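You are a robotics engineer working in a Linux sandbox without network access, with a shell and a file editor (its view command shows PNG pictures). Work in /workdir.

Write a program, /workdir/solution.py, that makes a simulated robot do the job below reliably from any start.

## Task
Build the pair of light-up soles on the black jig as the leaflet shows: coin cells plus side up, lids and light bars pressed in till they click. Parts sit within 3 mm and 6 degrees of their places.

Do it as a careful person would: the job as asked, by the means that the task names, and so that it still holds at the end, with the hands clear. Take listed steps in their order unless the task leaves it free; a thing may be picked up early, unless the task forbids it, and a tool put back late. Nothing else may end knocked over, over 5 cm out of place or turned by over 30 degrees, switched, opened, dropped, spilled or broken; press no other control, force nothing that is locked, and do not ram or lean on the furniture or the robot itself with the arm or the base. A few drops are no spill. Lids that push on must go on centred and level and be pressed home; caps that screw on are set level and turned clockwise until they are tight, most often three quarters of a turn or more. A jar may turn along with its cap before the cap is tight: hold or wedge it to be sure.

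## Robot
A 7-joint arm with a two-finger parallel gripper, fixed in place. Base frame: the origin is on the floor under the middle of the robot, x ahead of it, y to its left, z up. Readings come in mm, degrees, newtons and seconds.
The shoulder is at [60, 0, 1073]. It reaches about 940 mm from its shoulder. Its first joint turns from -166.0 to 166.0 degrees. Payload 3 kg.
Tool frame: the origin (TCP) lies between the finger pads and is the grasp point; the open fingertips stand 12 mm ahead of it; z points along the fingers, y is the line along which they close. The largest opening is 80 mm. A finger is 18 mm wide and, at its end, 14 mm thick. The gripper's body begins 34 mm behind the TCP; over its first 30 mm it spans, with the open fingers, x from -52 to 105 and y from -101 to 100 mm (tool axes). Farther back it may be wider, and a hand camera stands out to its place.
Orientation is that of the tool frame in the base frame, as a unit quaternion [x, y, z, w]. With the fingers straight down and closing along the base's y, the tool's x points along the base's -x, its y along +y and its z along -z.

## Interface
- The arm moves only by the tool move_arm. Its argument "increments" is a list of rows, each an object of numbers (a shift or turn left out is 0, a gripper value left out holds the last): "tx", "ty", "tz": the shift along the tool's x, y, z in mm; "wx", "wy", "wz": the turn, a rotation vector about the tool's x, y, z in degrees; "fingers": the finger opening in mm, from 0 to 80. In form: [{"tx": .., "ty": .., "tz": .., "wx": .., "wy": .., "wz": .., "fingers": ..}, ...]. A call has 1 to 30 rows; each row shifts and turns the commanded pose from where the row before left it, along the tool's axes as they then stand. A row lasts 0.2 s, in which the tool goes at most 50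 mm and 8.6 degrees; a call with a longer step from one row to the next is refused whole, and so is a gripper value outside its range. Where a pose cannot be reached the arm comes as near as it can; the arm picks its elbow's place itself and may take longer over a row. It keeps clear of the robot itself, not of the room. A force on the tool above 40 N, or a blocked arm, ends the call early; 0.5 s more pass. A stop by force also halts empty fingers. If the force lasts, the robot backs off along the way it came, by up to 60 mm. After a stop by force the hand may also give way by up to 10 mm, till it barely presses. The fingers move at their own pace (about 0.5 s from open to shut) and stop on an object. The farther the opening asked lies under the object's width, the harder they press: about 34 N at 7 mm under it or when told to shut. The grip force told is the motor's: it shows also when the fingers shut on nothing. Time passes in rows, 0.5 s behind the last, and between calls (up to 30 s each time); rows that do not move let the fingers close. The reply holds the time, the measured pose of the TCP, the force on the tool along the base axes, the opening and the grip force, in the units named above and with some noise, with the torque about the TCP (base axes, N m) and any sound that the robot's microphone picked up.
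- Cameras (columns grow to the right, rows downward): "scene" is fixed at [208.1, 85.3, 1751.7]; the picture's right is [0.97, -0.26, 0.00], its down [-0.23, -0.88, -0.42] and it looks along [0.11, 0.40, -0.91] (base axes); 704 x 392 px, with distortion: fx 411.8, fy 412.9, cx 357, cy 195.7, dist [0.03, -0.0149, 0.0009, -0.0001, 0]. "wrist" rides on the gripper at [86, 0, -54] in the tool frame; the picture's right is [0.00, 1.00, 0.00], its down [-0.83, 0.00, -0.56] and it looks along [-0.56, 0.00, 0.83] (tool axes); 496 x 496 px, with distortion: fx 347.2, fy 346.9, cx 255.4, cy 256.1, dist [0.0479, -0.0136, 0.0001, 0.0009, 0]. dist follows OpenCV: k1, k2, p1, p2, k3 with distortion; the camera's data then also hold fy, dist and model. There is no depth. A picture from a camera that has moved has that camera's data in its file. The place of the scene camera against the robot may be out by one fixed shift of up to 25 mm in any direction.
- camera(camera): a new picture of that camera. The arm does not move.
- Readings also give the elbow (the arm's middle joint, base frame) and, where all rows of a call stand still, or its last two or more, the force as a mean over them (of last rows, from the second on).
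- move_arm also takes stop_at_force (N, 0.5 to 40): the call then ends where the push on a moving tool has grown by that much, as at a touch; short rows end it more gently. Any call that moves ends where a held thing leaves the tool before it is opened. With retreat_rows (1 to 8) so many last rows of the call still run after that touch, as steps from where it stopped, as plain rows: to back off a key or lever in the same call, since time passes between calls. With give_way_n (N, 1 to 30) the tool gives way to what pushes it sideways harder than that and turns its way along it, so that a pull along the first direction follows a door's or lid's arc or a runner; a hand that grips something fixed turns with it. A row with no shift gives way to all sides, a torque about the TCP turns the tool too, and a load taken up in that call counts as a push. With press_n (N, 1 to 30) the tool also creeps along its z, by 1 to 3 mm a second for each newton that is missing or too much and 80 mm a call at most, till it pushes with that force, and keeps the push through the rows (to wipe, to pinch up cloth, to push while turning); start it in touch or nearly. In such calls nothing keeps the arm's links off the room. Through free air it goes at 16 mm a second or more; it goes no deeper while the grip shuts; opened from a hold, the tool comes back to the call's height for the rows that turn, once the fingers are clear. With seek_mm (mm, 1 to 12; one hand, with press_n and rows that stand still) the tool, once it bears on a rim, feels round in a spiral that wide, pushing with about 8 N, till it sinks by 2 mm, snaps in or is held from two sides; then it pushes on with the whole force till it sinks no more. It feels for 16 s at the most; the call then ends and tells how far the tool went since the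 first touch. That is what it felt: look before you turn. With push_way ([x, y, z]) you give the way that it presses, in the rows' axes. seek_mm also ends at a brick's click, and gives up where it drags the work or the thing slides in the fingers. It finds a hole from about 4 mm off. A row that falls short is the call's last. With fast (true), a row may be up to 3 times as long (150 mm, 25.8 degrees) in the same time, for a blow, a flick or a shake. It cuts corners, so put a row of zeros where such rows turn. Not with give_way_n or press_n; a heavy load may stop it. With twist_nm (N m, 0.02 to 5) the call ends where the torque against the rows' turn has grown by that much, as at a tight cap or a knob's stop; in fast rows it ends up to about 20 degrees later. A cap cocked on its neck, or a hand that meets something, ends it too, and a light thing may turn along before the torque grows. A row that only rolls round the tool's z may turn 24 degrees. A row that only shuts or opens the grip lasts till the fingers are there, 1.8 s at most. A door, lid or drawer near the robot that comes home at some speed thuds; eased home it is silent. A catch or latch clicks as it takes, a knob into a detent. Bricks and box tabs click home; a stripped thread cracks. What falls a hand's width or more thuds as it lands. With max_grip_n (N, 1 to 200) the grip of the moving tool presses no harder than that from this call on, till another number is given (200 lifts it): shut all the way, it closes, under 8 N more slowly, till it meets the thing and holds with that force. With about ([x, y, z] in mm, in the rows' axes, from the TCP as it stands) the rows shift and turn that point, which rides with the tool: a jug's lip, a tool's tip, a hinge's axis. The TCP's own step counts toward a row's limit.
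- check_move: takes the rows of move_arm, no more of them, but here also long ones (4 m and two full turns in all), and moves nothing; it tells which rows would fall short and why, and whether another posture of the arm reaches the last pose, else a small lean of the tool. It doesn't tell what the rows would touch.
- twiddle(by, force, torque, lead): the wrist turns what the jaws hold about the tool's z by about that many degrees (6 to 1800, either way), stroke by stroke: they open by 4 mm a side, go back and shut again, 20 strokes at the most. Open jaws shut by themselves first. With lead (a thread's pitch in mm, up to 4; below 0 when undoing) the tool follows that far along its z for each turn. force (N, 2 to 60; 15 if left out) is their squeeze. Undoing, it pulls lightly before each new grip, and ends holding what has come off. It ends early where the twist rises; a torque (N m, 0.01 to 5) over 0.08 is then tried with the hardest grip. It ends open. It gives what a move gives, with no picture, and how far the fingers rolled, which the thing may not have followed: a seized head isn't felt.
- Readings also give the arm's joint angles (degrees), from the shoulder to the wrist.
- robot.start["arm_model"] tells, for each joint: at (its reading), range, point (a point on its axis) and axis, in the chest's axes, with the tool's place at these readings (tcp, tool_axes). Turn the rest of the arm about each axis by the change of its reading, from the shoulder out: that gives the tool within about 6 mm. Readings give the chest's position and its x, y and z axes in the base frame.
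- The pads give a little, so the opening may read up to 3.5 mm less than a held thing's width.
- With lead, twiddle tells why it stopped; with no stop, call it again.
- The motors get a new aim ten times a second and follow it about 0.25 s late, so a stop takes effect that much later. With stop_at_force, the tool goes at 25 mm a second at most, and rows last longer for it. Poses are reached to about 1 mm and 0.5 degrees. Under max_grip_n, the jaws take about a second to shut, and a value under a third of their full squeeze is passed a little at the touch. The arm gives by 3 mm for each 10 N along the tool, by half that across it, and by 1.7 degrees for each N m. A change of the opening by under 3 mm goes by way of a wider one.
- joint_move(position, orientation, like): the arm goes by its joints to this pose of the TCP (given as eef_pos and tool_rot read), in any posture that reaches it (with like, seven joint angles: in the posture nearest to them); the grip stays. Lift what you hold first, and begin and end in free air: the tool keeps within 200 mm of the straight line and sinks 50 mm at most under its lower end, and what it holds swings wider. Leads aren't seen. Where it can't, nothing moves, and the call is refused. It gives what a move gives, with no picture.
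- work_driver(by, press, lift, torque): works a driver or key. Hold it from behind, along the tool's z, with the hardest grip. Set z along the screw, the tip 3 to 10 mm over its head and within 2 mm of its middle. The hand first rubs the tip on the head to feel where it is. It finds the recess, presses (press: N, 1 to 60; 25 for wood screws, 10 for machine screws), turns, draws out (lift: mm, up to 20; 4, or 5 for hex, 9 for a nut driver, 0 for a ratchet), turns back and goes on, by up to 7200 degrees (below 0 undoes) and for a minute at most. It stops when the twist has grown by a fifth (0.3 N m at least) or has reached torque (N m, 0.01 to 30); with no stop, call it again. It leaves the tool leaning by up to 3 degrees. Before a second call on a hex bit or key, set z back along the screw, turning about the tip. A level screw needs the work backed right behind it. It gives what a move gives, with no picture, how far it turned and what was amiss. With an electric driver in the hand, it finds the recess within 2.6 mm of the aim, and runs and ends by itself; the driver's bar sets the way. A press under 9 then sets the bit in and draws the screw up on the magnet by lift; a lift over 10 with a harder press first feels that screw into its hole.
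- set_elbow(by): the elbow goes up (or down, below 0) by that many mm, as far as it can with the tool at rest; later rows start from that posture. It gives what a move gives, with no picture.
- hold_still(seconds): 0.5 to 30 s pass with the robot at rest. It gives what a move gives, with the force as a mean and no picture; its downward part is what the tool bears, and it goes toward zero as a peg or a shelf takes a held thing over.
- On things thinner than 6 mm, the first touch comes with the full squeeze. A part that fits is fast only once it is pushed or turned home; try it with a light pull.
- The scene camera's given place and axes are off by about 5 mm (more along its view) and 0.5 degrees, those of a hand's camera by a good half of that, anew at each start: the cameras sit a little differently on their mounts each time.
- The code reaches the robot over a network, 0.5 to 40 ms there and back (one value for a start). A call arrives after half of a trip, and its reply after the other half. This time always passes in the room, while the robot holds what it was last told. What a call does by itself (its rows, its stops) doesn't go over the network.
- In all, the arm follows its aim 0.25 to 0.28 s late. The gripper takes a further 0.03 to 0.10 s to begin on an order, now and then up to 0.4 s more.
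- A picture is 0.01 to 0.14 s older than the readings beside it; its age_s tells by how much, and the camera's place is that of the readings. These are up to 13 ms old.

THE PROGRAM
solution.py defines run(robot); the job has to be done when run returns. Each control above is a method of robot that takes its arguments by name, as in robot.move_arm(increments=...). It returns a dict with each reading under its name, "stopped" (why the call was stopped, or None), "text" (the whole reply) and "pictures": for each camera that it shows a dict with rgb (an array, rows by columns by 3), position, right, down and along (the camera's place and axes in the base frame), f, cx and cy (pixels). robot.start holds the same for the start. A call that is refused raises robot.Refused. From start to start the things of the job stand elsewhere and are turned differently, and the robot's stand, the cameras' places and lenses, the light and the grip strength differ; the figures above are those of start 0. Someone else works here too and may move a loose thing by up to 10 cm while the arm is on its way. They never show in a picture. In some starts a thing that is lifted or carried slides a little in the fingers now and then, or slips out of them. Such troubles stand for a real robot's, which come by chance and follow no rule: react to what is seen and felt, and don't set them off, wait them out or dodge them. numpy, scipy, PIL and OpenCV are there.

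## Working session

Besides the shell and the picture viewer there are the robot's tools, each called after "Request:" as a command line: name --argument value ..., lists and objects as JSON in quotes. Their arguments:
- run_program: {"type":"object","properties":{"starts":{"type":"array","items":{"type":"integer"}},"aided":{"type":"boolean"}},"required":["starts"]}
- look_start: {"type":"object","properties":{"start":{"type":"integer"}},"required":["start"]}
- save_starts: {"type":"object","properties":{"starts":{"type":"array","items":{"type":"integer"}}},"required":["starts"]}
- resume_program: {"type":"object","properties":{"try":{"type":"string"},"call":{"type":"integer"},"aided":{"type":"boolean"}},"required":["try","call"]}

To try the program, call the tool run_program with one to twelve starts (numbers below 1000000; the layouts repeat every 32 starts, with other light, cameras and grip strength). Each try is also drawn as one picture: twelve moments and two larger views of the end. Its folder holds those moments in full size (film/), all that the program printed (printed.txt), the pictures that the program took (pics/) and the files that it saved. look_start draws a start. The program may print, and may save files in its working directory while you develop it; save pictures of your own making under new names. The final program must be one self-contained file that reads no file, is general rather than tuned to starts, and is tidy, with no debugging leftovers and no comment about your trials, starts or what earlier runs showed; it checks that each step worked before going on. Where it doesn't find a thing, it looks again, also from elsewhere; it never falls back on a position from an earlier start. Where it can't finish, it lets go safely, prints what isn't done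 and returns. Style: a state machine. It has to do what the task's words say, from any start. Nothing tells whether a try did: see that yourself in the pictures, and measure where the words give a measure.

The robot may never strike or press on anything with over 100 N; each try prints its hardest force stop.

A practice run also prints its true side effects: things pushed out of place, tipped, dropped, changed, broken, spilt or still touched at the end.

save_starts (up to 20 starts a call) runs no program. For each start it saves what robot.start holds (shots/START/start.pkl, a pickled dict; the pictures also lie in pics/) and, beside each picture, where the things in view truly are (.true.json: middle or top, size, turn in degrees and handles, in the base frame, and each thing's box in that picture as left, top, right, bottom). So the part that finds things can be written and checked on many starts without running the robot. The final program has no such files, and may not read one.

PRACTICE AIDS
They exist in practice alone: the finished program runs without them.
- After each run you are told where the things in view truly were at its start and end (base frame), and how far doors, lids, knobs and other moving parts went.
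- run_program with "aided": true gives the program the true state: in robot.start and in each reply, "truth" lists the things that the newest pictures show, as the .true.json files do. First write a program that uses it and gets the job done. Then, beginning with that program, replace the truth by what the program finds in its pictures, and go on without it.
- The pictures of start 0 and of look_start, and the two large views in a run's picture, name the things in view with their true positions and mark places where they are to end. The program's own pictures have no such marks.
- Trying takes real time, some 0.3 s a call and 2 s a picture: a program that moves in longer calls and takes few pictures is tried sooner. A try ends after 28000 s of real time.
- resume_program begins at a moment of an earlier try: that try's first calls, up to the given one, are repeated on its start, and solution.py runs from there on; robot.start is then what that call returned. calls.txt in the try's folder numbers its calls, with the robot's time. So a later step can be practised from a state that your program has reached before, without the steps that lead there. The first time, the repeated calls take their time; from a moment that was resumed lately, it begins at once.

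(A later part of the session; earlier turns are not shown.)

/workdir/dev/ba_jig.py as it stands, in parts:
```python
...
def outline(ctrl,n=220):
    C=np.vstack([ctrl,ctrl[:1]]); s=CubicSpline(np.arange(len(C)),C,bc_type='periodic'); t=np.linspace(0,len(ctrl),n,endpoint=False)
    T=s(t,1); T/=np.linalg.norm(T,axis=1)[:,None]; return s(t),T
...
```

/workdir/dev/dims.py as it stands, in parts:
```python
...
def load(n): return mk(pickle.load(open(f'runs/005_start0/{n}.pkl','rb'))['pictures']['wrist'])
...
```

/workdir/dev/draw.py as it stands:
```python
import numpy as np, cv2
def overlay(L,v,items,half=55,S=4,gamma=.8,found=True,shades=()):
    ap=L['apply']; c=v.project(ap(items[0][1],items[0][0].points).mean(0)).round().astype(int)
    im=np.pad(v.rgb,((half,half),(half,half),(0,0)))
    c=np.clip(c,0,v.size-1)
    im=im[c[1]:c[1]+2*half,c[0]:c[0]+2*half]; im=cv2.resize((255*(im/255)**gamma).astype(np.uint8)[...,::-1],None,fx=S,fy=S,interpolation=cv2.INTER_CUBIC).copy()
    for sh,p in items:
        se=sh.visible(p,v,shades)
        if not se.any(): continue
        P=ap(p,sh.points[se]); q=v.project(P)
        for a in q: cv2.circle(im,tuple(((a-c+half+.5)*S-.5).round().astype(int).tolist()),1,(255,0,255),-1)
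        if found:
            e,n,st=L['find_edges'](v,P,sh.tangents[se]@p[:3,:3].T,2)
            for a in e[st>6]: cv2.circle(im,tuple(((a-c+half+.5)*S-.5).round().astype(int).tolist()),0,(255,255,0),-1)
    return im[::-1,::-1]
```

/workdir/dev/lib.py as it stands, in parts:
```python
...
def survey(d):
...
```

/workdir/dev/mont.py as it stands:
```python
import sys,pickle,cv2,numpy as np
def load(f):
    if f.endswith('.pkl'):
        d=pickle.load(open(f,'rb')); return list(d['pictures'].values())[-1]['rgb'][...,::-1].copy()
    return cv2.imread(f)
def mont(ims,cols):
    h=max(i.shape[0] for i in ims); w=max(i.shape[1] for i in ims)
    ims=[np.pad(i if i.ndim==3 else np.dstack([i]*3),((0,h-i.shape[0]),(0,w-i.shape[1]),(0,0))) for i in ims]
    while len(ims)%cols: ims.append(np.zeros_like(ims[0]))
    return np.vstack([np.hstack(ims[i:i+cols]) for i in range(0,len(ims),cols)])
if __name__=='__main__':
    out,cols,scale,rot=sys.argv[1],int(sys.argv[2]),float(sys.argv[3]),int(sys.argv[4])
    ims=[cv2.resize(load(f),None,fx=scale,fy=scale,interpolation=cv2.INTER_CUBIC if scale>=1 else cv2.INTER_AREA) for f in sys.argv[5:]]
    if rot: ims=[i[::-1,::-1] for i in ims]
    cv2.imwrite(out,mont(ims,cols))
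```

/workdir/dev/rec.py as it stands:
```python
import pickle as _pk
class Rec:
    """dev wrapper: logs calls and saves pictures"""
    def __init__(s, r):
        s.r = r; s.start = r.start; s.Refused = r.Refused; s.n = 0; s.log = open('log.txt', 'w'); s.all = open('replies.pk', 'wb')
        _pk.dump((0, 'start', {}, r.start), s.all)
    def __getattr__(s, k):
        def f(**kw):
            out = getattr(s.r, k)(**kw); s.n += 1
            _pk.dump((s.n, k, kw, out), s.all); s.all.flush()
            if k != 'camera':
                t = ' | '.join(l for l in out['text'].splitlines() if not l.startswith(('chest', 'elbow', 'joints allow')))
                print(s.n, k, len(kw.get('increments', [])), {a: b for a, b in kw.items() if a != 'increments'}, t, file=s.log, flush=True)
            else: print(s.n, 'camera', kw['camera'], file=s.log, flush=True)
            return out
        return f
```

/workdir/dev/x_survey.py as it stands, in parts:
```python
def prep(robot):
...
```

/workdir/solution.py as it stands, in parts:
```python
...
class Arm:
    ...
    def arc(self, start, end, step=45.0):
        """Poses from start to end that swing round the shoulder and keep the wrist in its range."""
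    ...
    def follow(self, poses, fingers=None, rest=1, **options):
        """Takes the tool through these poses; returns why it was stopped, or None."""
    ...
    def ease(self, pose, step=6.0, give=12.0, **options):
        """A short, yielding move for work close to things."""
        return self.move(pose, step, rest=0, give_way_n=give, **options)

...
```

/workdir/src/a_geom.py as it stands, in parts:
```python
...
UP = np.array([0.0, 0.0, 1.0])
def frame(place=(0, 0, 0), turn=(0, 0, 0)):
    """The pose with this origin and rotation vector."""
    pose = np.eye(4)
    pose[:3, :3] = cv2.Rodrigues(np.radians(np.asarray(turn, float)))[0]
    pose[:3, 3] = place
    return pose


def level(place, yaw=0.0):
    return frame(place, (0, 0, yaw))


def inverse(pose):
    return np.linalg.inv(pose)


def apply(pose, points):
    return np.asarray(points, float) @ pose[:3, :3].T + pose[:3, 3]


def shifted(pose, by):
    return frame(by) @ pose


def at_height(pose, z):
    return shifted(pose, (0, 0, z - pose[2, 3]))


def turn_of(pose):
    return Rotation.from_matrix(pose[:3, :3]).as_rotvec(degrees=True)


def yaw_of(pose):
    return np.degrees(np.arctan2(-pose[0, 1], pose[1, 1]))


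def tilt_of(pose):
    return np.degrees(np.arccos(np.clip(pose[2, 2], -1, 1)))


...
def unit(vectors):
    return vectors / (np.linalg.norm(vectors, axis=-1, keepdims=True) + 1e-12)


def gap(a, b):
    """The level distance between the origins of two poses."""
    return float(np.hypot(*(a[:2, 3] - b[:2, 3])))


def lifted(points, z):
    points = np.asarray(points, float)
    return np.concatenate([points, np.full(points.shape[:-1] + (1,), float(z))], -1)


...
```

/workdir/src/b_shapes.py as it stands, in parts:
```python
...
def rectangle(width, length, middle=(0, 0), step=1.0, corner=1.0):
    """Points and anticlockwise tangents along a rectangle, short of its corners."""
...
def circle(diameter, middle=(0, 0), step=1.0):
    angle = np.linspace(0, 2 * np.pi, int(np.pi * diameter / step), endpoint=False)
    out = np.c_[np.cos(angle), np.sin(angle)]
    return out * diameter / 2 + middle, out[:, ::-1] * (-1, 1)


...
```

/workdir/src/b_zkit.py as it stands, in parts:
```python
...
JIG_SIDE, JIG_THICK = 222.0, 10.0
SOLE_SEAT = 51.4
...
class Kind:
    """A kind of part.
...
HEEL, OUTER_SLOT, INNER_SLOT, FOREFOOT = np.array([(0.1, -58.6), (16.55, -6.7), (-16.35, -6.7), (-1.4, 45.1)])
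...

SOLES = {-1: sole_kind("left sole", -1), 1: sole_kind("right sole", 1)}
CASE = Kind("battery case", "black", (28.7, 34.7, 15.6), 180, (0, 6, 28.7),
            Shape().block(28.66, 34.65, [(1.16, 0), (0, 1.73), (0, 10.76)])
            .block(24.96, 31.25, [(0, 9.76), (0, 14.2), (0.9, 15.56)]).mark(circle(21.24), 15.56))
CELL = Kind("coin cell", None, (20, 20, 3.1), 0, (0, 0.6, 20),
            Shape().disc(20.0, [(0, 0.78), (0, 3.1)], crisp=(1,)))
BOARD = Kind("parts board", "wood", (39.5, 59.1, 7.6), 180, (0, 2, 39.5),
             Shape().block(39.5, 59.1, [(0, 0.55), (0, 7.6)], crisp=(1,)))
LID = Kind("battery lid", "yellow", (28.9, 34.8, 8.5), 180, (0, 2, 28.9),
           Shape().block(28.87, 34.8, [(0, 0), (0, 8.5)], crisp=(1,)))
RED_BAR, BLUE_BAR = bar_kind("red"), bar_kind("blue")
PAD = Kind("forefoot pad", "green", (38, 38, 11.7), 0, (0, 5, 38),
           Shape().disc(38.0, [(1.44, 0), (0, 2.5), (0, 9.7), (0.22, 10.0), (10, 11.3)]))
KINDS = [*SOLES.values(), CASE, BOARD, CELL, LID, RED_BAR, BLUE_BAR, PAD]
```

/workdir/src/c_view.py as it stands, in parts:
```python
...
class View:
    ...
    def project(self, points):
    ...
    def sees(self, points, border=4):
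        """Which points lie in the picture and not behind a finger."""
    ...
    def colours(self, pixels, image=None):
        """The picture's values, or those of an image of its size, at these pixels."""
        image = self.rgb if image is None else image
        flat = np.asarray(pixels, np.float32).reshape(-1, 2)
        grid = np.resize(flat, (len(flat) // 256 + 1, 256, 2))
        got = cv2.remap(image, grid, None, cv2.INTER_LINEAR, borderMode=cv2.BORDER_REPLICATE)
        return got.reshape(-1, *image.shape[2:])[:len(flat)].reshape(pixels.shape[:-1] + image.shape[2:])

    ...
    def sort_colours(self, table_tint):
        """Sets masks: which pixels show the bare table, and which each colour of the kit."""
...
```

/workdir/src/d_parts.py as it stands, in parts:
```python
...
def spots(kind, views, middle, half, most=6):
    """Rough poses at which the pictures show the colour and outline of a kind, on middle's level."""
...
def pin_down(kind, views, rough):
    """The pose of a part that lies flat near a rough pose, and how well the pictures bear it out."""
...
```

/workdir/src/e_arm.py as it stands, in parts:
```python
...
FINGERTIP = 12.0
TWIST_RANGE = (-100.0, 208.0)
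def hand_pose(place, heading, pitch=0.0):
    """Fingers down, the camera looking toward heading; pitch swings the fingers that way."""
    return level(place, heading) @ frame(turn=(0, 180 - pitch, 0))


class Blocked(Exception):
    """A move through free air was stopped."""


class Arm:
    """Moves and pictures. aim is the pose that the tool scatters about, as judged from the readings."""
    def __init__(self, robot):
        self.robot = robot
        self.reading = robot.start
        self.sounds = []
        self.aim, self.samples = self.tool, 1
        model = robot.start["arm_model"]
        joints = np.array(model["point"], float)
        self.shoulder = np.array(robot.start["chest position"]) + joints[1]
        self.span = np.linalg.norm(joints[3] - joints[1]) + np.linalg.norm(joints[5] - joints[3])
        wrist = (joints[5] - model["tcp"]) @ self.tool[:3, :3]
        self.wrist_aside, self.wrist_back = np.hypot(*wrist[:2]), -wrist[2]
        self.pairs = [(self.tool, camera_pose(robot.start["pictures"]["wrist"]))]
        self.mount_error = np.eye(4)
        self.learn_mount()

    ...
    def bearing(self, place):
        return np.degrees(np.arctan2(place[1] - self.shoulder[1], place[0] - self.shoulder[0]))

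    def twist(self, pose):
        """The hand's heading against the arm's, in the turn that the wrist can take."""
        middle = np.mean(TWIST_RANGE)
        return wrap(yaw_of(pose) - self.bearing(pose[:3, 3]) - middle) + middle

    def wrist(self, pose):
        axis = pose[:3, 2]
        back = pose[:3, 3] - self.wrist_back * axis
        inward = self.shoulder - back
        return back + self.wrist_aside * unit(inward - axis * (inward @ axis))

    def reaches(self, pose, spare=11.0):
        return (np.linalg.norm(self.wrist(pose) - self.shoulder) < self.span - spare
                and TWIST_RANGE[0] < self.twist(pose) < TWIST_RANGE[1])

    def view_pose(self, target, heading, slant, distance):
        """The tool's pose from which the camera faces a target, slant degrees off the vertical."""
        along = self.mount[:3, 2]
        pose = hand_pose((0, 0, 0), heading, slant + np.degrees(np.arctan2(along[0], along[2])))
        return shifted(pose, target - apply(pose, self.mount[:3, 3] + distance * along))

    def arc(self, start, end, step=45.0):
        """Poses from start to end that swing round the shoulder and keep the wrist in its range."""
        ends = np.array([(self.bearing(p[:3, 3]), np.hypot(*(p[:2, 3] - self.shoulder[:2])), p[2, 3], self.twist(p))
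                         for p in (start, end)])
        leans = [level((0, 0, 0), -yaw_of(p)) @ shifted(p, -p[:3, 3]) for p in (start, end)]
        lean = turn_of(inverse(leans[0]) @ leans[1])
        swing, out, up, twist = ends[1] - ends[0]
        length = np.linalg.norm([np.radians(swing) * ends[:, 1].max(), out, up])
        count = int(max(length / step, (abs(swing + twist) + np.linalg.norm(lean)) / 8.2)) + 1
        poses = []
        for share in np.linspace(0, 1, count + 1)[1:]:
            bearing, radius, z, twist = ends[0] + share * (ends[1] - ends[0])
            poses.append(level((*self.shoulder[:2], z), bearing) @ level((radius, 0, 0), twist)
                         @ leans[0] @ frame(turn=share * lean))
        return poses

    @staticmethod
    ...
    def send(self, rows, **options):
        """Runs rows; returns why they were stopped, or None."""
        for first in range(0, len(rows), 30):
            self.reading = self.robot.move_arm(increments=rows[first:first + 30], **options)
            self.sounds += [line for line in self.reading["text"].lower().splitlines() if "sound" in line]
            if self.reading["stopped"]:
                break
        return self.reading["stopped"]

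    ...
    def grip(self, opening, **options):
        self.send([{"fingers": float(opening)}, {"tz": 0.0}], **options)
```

View /workdir/pics/a.png

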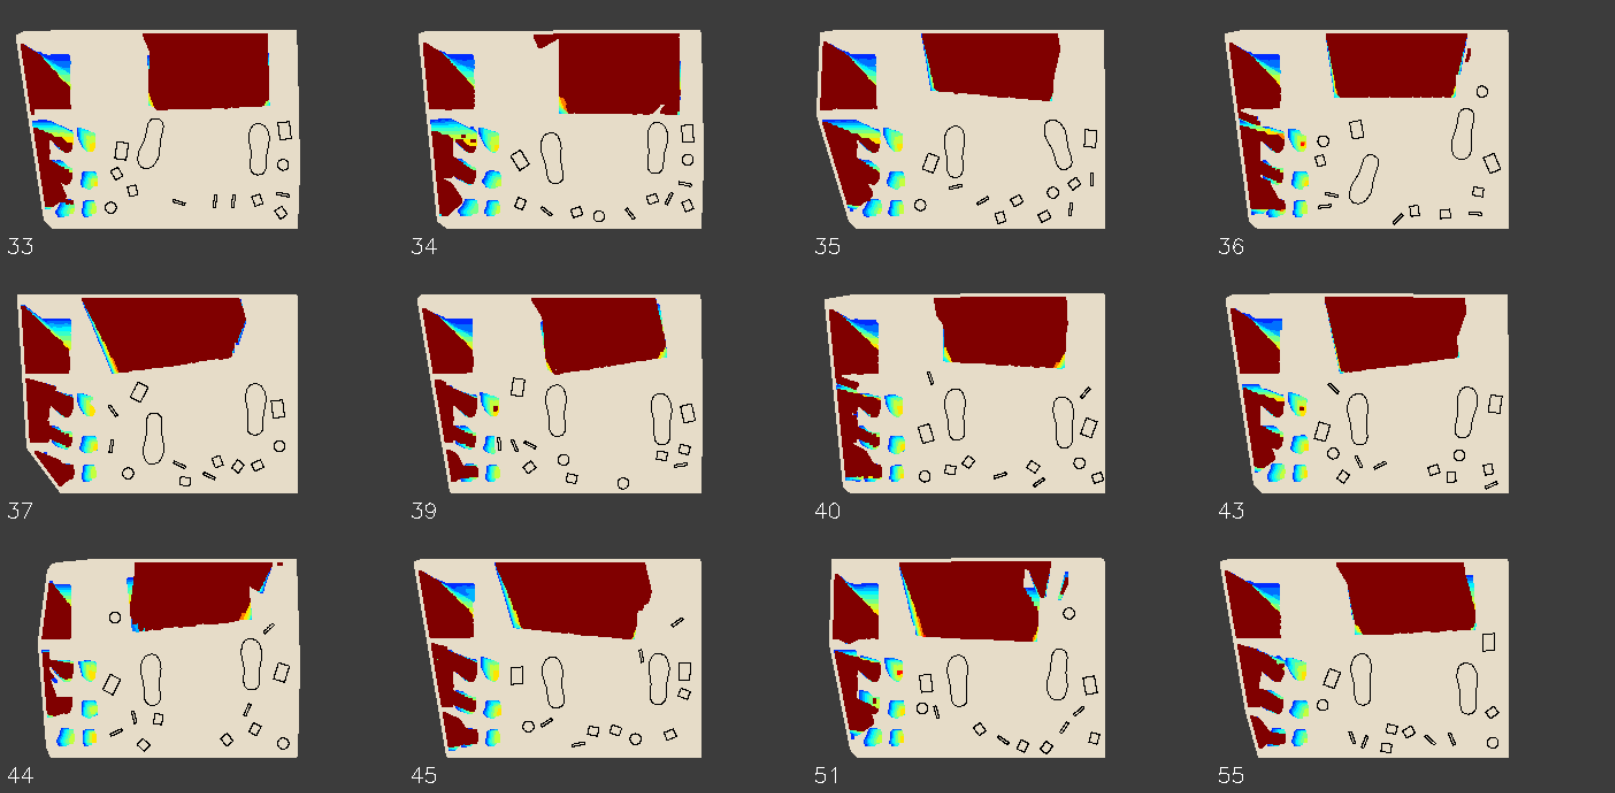

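```bash
cd /workdir && cat > src/f_bench.py <<'E'
# ---------------------------------------------------------------- room to move


class Part:
    """A part and where it is. base: the part that bears it, if any."""

    def __init__(self, kind, pose, base=None):
        self.kind, self.pose, self.base = kind, pose, base
        self.built_in = False

    @property
    def middle(self):
        return apply(self.pose, self.kind.middle)

    @property
    def box(self):
        return self.pose, self.kind.low, self.kind.high

    @property
    def stack(self):
        """The part and all that bear it."""
        return [self] + (self.base.stack if self.base else [])


def box_corners(low, high):
    return np.stack(np.meshgrid(*zip(low, high)), -1).reshape(-1, 3)


def box_distance(box, points):
    pose, low, high = box
    local = apply(inverse(pose), points)
    outside = np.maximum(low - local, local - high)
    return np.linalg.norm(np.maximum(outside, 0), axis=-1) + np.minimum(outside.max(-1), 0)


def opened(mask, size):
    return cv2.morphologyEx(mask.astype(np.uint8), cv2.MORPH_OPEN, np.ones((size, size), np.uint8))


class Bench:
    """How high the other things on the table stand, carved from where pictures show its bare top."""

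    HALF, SCALE = 720, 4.0
    LEVELS = (0, 8, 16, 26, 38, 52, 68, 90, 120, 160, 210, 280)
    SHEET_AREA, SHEET_SLOPE = 25000, 2.2

    def __init__(self, views, top, parts):
        self.top = top
        steps = np.arange(-self.HALF, self.HALF + 0.01, self.SCALE)
        self.cells = apply(top, lifted(np.stack(np.meshgrid(steps, steps), -1), 0))
        sights = [(view, self._clear_pixels(view, parts)) for view in views]
        solid = self._carve(np.ones(self.cells.shape[:2], bool), sights, 0)
        bare = cv2.connectedComponents(opened(~solid, 5))[1]
        table = (bare == bare[len(steps) // 2, len(steps) // 2]).astype(np.uint8)
        cv2.fillConvexPoly(table, cv2.convexHull(cv2.findNonZero(table)), 1)
        self.inland = self._distances(table == 0)
        solid &= self.inland > 12

        # Large things behind the jig are leaflets, which lean back from their front edge.
        _, labels, stats, middles = cv2.connectedComponentsWithStats(solid.astype(np.uint8))
        is_sheet = ((stats[:, cv2.CC_STAT_AREA] * self.SCALE ** 2 > self.SHEET_AREA)
                    & (middles[:, 1] * self.SCALE - self.HALF > JIG_SIDE))
        sheets = solid & is_sheet[labels]
        solid &= ~sheets
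        self.asides = []
        for z in self.LEVELS[:-1]:
            solid = self._carve(solid, sights, z)
            back = int(z / self.SHEET_SLOPE / self.SCALE)
            leaning = cv2.dilate(np.roll(sheets, back, 0).astype(np.uint8), np.ones((1, back // 4 * 2 + 1), np.uint8))
            self.asides.append(self._distances(solid | (sheets & (leaning > 0))))

    @staticmethod
    def _clear_pixels(view, parts):
        pixels = view.masks["table"].astype(np.uint8)
        for part in parts:
            corners = apply(part.pose, box_corners(part.kind.low - 3, part.kind.high + 3))
            if view.sees(np.vstack([corners, part.middle])).any():
                cv2.fillConvexPoly(pixels, cv2.convexHull(np.round(view.project(corners)).astype(np.int32)), 1)
        return opened(pixels, 5).astype(np.float32)

    def _carve(self, solid, sights, z):
        solid = solid.copy()
        for view, clear in sights:
            points = self.cells[solid] + z * UP
            solid[solid] = ~(view.sees(points) & (view.colours(view.project(points), clear) > 0.9))
        return opened(solid, 3) > 0

    def _distances(self, solid):
        return np.minimum(cv2.distanceTransform((~solid).astype(np.uint8), cv2.DIST_L2, 5), 200) * self.SCALE

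    def _index(self, points):
        cell = np.round((apply(inverse(self.top), points)[..., :2] + self.HALF) / self.SCALE).astype(int)
        cell = np.clip(cell, 0, len(self.cells) - 1)
        return cell[..., 1], cell[..., 0]

    def distance(self, points):
        """From each point to the nearest of those things."""
        index, z = self._index(points), points[..., 2] - self.top[2, 3]
        return np.min([np.hypot(aside[index], np.maximum(z - top, 0))
                       for aside, top in zip(self.asides, self.LEVELS[1:])], 0)

    def edge_distance(self, points):
        return self.inland[self._index(points)]


def grid(xs, ys, zs):
    return np.stack(np.meshgrid(xs, ys, zs), -1).reshape(-1, 3).astype(float)


HAND_BODY = np.vstack([grid((-34, 0, 34), np.linspace(-101, 101, 15), (-34, -68, -102)),
                       grid((-52,), np.linspace(-45, 45, 7), (-34, -68, -102)),
                       grid((55, 72, 89, 105), np.linspace(-32, 32, 5), (-34, -60, -90)),
                       *[lifted(circle(116, step=20)[0], z) for z in (-135, -170, -210, -250, -290)]])
BODY_MARGIN, WRIST_RADIUS = 5.0, 70.0


def finger_points(opening):
    side = np.array([(x, opening / 2 + out, z) for x in (-9, 0, 9)
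                     for out, z in ((0, 12), (7, 12), (14, 12), (15, 2), (19, -10), (24, -22), (27, -33))])
    return np.vstack([side, side * (1, -1, 1)])


class Room:
    """What is known of the table, and ways for the hand among it."""

    def __init__(self, arm, jig):
        self.arm = arm
        self.jig = Part(JIG, shifted(jig, -JIG_THICK * UP))
        self.table = self.jig.pose[2, 3]
        self.parts = []
        self.bench = None

    def chart(self, views):
        self.bench = Bench(views, self.jig.pose, [self.jig] + self.parts)

    def distance(self, points, ignore=()):
        """From each point to the nearest thing on the table."""
        distance = self.bench.distance(points)
        for part in [self.jig] + self.parts:
            if part not in ignore:
                distance = np.minimum(distance, box_distance(part.box, points))
        return distance

    def clearance(self, poses, opening, ignore=(), load=np.zeros((0, 3))):
        """The least room round the hand in any of the poses; fingers and load may touch what is in ignore."""
        body = np.vstack([apply(pose, HAND_BODY) for pose in poses])
        tips = np.vstack([apply(pose, np.vstack([finger_points(opening), load])) for pose in poses])
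        wrists = np.array([self.arm.wrist(pose) for pose in poses])
        return min(min(self.distance(body).min(), body[:, 2].min() - self.table) - BODY_MARGIN,
                   self.distance(tips, ignore).min(), self.bench.distance(wrists).min() - WRIST_RADIUS)

    def route(self, goal, opening, ignore=(), load=np.zeros((0, 3)), step=40.0):
        """Poses that lead to the goal: the most direct way with room to spare, else the roomiest."""
        arm, start = self.arm, self.arm.aim
        need = min(10, self.clearance([start, goal], opening, ignore, load) - 1)
        best = None
        for rise, draw in [(None, 0)] + [(r, d) for r in (0, 40, 100, 180, 280) for d in (0, 70, 160)]:
            if rise is None:
                legs = [(arm.arc, start, goal)]
            else:
                z = min(max(start[2, 3], goal[2, 3]) + rise, self.table + 420)
                a, b = (arm.drawn_in(at_height(pose, z), draw) for pose in (start, goal))
                legs = [(arm.line, start, a), (arm.arc, a, b), (arm.line, b, goal)]
            room = self.clearance([pose for way, a, b in legs for pose in way(a, b, 15)], opening, ignore, load)
            if best is None or room > best[0]:
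                best = (room, legs)
            if room >= need:
                break
        return [pose for way, a, b in best[1] for pose in way(a, b, step)]

    def vantage(self, target, turn, slant, distance):
        """A free pose that shows the target, near the one asked; turn counts from the arm's bearing."""
        changes = grid(np.arange(-120, 121, 20), np.arange(-24, 41, 8), (0, 40, 90, 160, 260))
        for more_turn, more_slant, farther in changes[np.argsort(abs(changes) @ (1, 1.5, 0.6), kind="stable")]:
            pose = self.arm.view_pose(target, self.arm.bearing(target) + turn + more_turn,
                                      slant + more_slant, distance + farther)
            if not (0 <= slant + more_slant <= 60 and self.arm.reaches(pose, 20)):
                continue
            if self.bench is None:
                if pose[2, 3] > self.table + SAFE_HEIGHT:
                    return pose
            else:
                sight = np.linspace(target, apply(pose, self.arm.mount[:3, 3]), 20)[3:]
                if self.clearance([pose], 80) > 12 and self.bench.distance(sight).min() > 0:
                    return pose
        return None


SAFE_HEIGHT = 290.0


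E
python - <<'E'
p='/workdir/src/b_zkit.py'; s=open(p).read()
s=s.replace('''SOLES = {''','''JIG = Kind("jig", "black", (JIG_SIDE, JIG_SIDE, JIG_THICK), 360, (0, 0, 0), None)
SOLES = {''')
s=s.replace('''KINDS = [*SOLES.values(), CASE, BOARD, CELL, LID, RED_BAR, BLUE_BAR, PAD]
''','''KINDS = [*SOLES.values(), CASE, BOARD, CELL, LID, RED_BAR, BLUE_BAR, PAD]


class Step:
    """One part of the leaflet's plan: it goes onto the part of the step 'on', its foot at this offset."""

    def __init__(self, kind, side, on, place, height, clicks=False):
        self.kind, self.on, self.clicks = kind, on, clicks
        self.offset = level((place[0] * side, place[1], height))
        self.name = kind.name if on is None else f"{kind.name} in the {SOLES[side].name}"
        self.part = None


def leaflet():
    """The steps in their order, each for the left and then the right sole."""
    sides = []
    for side in (-1, 1):
        sole = Step(SOLES[side], side, None, (SOLE_SEAT, 0), JIG_THICK)
        case = Step(CASE, side, sole, HEEL, 8.7)
        sides.append([sole, case, Step(CELL, side, case, (0, 0), 12.0), Step(LID, side, case, (0, 0), 11.3, True),
                      Step(RED_BAR, side, sole, OUTER_SLOT, 13.9, True),
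                      Step(BLUE_BAR, side, sole, INNER_SLOT, 13.9, True), Step(PAD, side, sole, FOREFOOT, 15.7)])
    return [step for pair in zip(*sides) for step in pair]
''')
open(p,'w').write(s)
p='/workdir/src/e_arm.py'; s=open(p).read()
s=s.replace('''            self.sounds += [line for line in self.reading["text"].lower().splitlines() if "sound" in line]
''','''            self.heard += str(self.reading.get("heard") or "")
''').replace("self.sounds = []",'self.heard = ""')
s=s.replace('''        return (np.linalg.norm(self.wrist(pose) - self.shoulder) < self.span - spare
                and TWIST_RANGE[0] < self.twist(pose) < TWIST_RANGE[1])
''','''        return (0.36 * self.span < np.linalg.norm(self.wrist(pose) - self.shoulder) < self.span - spare
                and TWIST_RANGE[0] < self.twist(pose) < TWIST_RANGE[1])

    def drawn_in(self, pose, by=0.0):
        """The pose moved toward the robot by so much where there is room, and as far as its reach demands."""
        out = (pose[:3, 3] - self.shoulder) * (1, 1, 0)
        beyond = np.linalg.norm(self.wrist(pose) - self.shoulder) - (self.span - 11.0)
        return shifted(pose, -unit(out) * max(0, min(by, np.linalg.norm(out) - 400), 1.1 * beyond))
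''')
s=s.replace('''            poses.append(level((*self.shoulder[:2], z), bearing) @ level((radius, 0, 0), twist)
                         @ leans[0] @ frame(turn=share * lean))
        return poses
''','''            poses.append(self.drawn_in(level((*self.shoulder[:2], z), bearing) @ level((radius, 0, 0), twist)
                                       @ leans[0] @ frame(turn=share * lean)))
        return poses[:-1] + [end]
''')
s=s.replace('''class Blocked(Exception):
    """A move through free air was stopped."""


''','')
open(p,'w').write(s)
E
cat >> src/d_parts.py <<'E'
def colour_share(kind, pose, views):
    """How much of a part's upper side shows its colour, in the picture where that is most."""
    points = apply(pose, lifted(np.vstack([kind.outline[::3] * share for share in (0.6, 0.85)]), 0.9 * kind.size[2]))
    return max((view.colours(view.project(points[view.sees(points)]), view.masks[kind.colour].astype(np.float32)).mean()
                for view in views if view.sees(points).any()), default=0.0)


def identify(kind, views, middle, half):
    """The poses of the parts of a kind that lie on middle's level, the surest first."""
    found = []
    for score, rough in spots(kind, views, middle, half, 4):
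        pose, support = pin_down(kind, views, rough)
        if support > (0.82 if kind.period == 360 else 0.45) and score + support > 1.15:
            found.append((score + support, pose))
    return [pose for _, pose in sorted(found, key=lambda pair: -pair[0])]


E
cat > src/g_grasp.py <<'E'
# ---------------------------------------------------------------- grasps

PAD_POINTS = grid(np.linspace(-9, 9, 37), (0,), np.linspace(-6, FINGERTIP, 73))


def grip_pose(kind, heading, pitch):
    """The tool's pose in a part's frame, the patch where the pads touch centred on its grip."""
    pose = hand_pose((0, 0, 0), heading, pitch)
    pads = apply(pose, PAD_POINTS)
    tip = kind.grip_z - 0.03 * abs(pitch)
    touching = pads[pads[:, 2] - pads[:, 2].min() + tip < kind.size[2]]
    return shifted(pose, (-touching[:, 0].mean(), kind.grip_y - touching[:, 1].mean(), tip - pads[:, 2].min()))


class Grasp:
    """tool: the tool's pose in the part's frame; width: that of the part between the fingers."""

    def __init__(self, tool, width):
        self.tool, self.width = tool, width
        self.opening = min(80.0, width + (22 if width > 50 else 12))


def seatings(room, kind, held, width, seat, base):
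    """The poses in which a held part can be put on a seat, each with its cost, the cheapest first."""
    if kind.period:
        turns = range(0, 360, kind.period)
    else:
        turns = np.array([90, 270]) - yaw_of(inverse(held))
    found = []
    for turn in turns:
        pose = seat @ level((0, 0, 0), turn)
        tool = pose @ inverse(held)
        if room.arm.reaches(tool) and room.clearance([tool], width + RELEASE, base.stack) > 1:
            found.append((abs(room.arm.twist(tool) - 20) / 25, pose))
    return sorted(found, key=lambda pair: pair[0])


RELEASE = 8.0


def choose_grasp(room, part, seat, base, shunned=()):
    """The best way to take a part for its seat: upright, with room, and unlike the shunned tool poses."""
    kind, arm = part.kind, room.arm
    if kind.period:
        ways = [(heading, kind.grip_width, 0) for heading in (90, 270)]
        ways += [(heading, kind.size[1], 25) for heading in (0, 180) if kind.size[1] < 60]
    else:
        ways = [(heading, kind.grip_width, 0) for heading in range(0, 360, 15)]
    options = []
    for heading, width, cost in ways:
        for pitch in range(-40, 41, 4):
            grasp = Grasp(grip_pose(kind, heading, pitch), width)
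            tool = part.pose @ grasp.tool
            if arm.reaches(tool):
                tried = sum(np.linalg.norm(turn_of(inverse(other) @ tool)) < 25 for other in shunned)
                options.append((cost + abs(pitch) + abs(arm.twist(tool) - 20) / 25 + 40 * tried, tool, grasp))
    best = (np.inf, None)
    for cost, tool, grasp in sorted(options, key=lambda option: option[0]):
        if cost >= best[0]:
            break
        space = room.clearance([shifted(tool, z * UP) for z in (0, 30, 60)], grasp.opening, part.stack)
        if space > 0:
            ends = seatings(room, kind, inverse(grasp.tool), grasp.width, seat, base)
            cost += 0.6 * max(0, 9 - space) ** 2 + (ends[0][0] if ends else 60)
            if cost < best[0]:
                best = (cost, grasp)
    return best[1]


E
cat > dev/t_grasp.py <<'E'
import sys; sys.path.insert(0,'dev')
from lib import *
for d in sorted(glob.glob('runs/012_*')):
    i=int(d.split('start')[1]); arm,jig,vs=survey(d)
    v=vs[0]
    ring=apply(jig,lifted(np.vstack([rectangle(s,s,step=4)[0] for s in (240,260,280)]),-10)); tt=np.median(v.colours(v.project(ring[v.sees(ring)]),v.tint),0)
    for v in vs: v.sort_colours(tt)
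    room=Room(arm,jig); room.parts=[Part(KINDS[n],p) for n,p in pickle.load(open(f'/tmp/parts{i}.pk','rb'))]
    room.parts+=[Part(CELL,shifted(p.pose,17*UP),p) for p in room.parts if p.kind is BOARD]
    room.chart(vs); out=[]; t0=time.time()
    for st in leaflet():
        base=st.on.part if st.on else room.jig; seat=base.pose@st.offset
        p=min([p for p in room.parts if p.kind is st.kind and not p.built_in],key=lambda p:gap(p.pose,seat))
        g=choose_grasp(room,p,seat,base)
        if g is None: out.append(st.kind.name+' NONE')
        else:
            t=p.pose@g.tool; c=room.clearance([t],g.opening,p.stack); e=seatings(room,p.kind,inverse(g.tool),g.width,seat,base)
            pit=180-tilt_of(t)
            if pit>1 or c<8 or not e or g.width!=p.kind.grip_width: out.append(f"{st.kind.name.split()[-1]} p{pit:.0f} tw{arm.twist(t):.0f} c{c:.0f}{'' if e else ' relay'}{'' if g.width==p.kind.grip_width else ' long'}")
        p.pose=seat; p.base=base; p.built_in=True; st.part=p
    print(i,'%.0fs'%(time.time()-t0),' | '.join(out))
E
python dev/t_grasp.py
```

```text
33 1s sole p8 tw147 c5 | case p8 tw87 c6 long | cell p8 tw24 c21 | cell p8 tw21 c32 | pad p16 tw56 c7
34 1s cell p28 tw41 c7 | lid p8 tw25 c7 long
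35 1s sole p0 tw-25 c3 | cell p4 tw37 c24 | pad p8 tw44 c7
36 1s sole p4 tw133 c0 | case p0 tw-5 c6 | lid p20 tw69 c3 long | bar p4 tw52 c7 | pad p4 tw54 c7 | pad p16 tw47 c17
37 1s sole p0 tw144 c1 | sole p0 tw-3 c6 | cell p4 tw1 c19 | bar p20 tw33 c7 relay long | bar p16 tw-4 c1
39 1s sole p0 tw-24 c4 | cell p24 tw34 c7 | bar p8 tw71 c10 relay long | blue light bar NONE
40 0s sole p0 tw13 c7 | bar p8 tw-9 c8
43 1s cell p20 tw70 c7 | red light bar NONE
44 2s cell p20 tw76 c7 | cell p12 tw-56 c7 | lid p0 tw-9 c6 | bar p20 tw94 c3 | red light bar NONE | bar p0 tw10 c8 | forefoot pad NONE
45 1s cell p12 tw53 c20 | bar p16 tw-50 c12 | blue light bar NONE
51 1s sole p0 tw6 c6 | bar p8 tw-15 c3 | pad p0 tw58 c7 | pad p40 tw205 c6 relay
55 1s case p0 tw45 c8 | cell p24 tw1 c15 | cell p4 tw18 c19 | pad p16 tw45 c7
```

```bash
cd /workdir
cat > dev/x4.py <<'E'
def run(robot):
    robot = Rec(robot); arm, jig, shot = prep(robot); T = jig[2, 3] - 10
    np.set_printoptions(suppress=True, precision=1)
    spot = apply(jig, (-200, -150, -10)); h = yaw_of(jig) + 90
    arm.grip(40)
    for rel, pitch, roll in [(0, 0, 0), (0, 12, 0), (0, 22, 0), (0, 30, 0), (0, 38, 0), (0, 46, 0), (180, -30, 0), (180, -42, 0), (180, -50, 0), (180, -58, 0), (180, -66, 0)]:
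        p = hand_pose(spot, h + rel, pitch) @ frame(turn=(roll, 0, 0))
        low = apply(p, np.vstack([HAND_BODY, finger_points(40)]))[:, 2].min() - T
        p = shifted(p, (0, 0, 8 - low))
        arm.follow(arm.arc(arm.aim, shifted(p, (0, 0, 50)))); arm.ease(p)
        s = arm.ease(shifted(p, (0, 0, -50)), step=1.5, give=25., stop_at_force=6.)
        r = arm.reading; z = arm.tool[2, 3] - T
        way = (inverse(arm.tool)[:3, :3] @ -UP).tolist()
        arm.follow([arm.aim] * 8, rest=0, press_n=12., push_way=way); r = arm.reading; F = arm.force; M = np.array(r['moment']) * 1000
        c = np.cross(F, M) / (F @ F)
        print(pitch, 'tcp z %.1f %.1f model %.1f' % (z, arm.tool[2, 3] - T, -low), 'F', F, 'at', (level((0, 0, 0), -h - rel)[:3, :3] @ c), (s or '')[:30], round(180 - tilt_of(arm.tool), 1))
        arm.ease(shifted(p, (0, 0, 60)), step=15)
E
cat src/*.py dev/rec.py dev/x_survey.py dev/x4.py > solution.py
```

```text
(no output)
```

Request:
run_program --starts '[33]'

```text
start 33: the program ran to its end; ended at 143 s after 74 calls; force stops 0; side effects: none; picture: runs/013_start33/film.png
truly, at the start (base frame, mm): left trainer sole middle [391.0, 717.0, 751.0], turned 121.0 degrees; battery case middle [232.0, 728.0, 748.0], turned -17.0 degrees; coin cell middle [300.0, 772.0, 759.0], turned -54.0 degrees; forefoot pad middle [134.0, 658.0, 746.0], turned -37.0 degrees; right trainer sole middle [641.0, 438.0, 751.0], turned -47.0 degrees; battery case middle [512.0, 317.0, 748.0], turned -25.0 degrees; coin cell middle [750.0, 421.0, 759.0], turned -38.0 degrees; forefoot pad middle [662.0, 341.0, 746.0], turned 70.0 degrees; light bar middle [314.0, 504.0, 746.0], turned -152.0 degrees; light bar middle [450.0, 373.0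, 746.0], turned 127.0 degrees; battery lid middle [229.0, 647.0, 744.0], turned 148.0 degrees; light bar middle [589.0, 267.0, 746.0], turned 34.0 degrees; light bar middle [406.0, 419.0, 746.0], turned 130.0 degrees; battery lid middle [540.0, 228.0, 744.0], turned 169.0 degrees
truly, at the end (base frame, mm): left trainer sole middle [391.0, 717.0, 751.0], turned 121.0 degrees; battery case middle [232.0, 728.0, 748.0], turned -17.0 degrees; coin cell middle [300.0, 772.0, 759.0], turned -54.0 degrees; forefoot pad middle [134.0, 658.0, 746.0], turned -37.0 degrees; right trainer sole middle [641.0, 438.0, 751.0], turned -47.0 degrees; battery case middle [512.0, 317.0, 748.0], turned -25.0 degrees; coin cell middle [750.0, 421.0, 759.0], turned -38.0 degrees; forefoot pad middle [662.0, 341.0, 746.0], turned 70.0 degrees; light bar middle [314.0, 504.0, 746.0], turned -152.0 degrees; light bar middle [450.0, 373.0, 746.0], turned 127.0 degrees; battery lid middle [228.0, 649.0, 744.0], turned 148.0 degrees; light bar middle [589.0, 267.0, 746.0], turned 34.0 degrees; light bar middle [406.0, 419.0, 746.0], turned 130.0 degrees; battery lid middle [540.0, 228.0, 744.0], turned 169.0 degrees; parts board middle [300.0, 772.0, 748.0], turned -54.0 degrees; small top block middle [78.0, 709.0, 757.0], turned -42.0 degrees
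jig [484.75 562.47 750.46] -44.99 err [1.07 2.92 2.93] [-0.09  0.2   0.04] mis 0.087 mount [ 8.624e+01  7.000e-02 -5.407e+01] [0.92 0.49 0.34]
0 tcp z 11.8 11.7 model 12.0 F [-1.6 -5.3 11.9] at [ 1.8 -3.6 -0.1] stopped in row 8: the force on 0.1
12 tcp z 13.4 13.4 model 13.6 F [-1.  -4.5 10.8] at [ -7.2 -14.1  -5.8] stopped in row 8: the force on 12.0
22 tcp z 16.8 15.9 model 14.5 F [ 0.  -2.5 12.2] at [ 7.7 27.9  5.2] stopped in row 7: the force on 22.5
30 tcp z 15.7 14.9 model 23.1 F [ 0.6 -5.4 13.5] at [ 5.5 10.   4.5] stopped in row 14: the force o 30.6
38 tcp z 19.3 14.8 model 37.9 F [-1.9 -3.5  9.7] at [-5.3  8.7 -1.1] stopped in row 21: the force o 37.5
46 tcp z 34.1 31.4 model 51.9 F [ 1.8  0.2 10.6] at [-101.6   -9.7   12.5] stopped in row 20: the force o 44.5
-30 tcp z 15.0 14.7 model 14.9 F [ 0.6 -3.6 11.6] at [-3.1  1.   0.3] stopped in row 9: the force on 30.2
-42 tcp z 14.5 14.5 model 14.9 F [ 0.1 -3.  12.3] at [ 3. -3.  0.] stopped in row 9: the force on 42.0
-50 tcp z 14.3 14.2 model 18.0 F [-0.9 -3.2 12.5] at [-2.7  9.5 -0.6] stopped in row 12: the force o 50.3
-58 tcp z 19.2 18.2 model 26.1 F [ 1.5 -0.5 11.6] at [63.5  2.4  3.6] stopped in row 13: the force o 56.6
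-66 tcp z 28.1 27.2 model 33.7 F [ 0.3 -3.  11.5] at [ 62.6   6.5 -11.7] stopped in row 12: the force o 64.4
```

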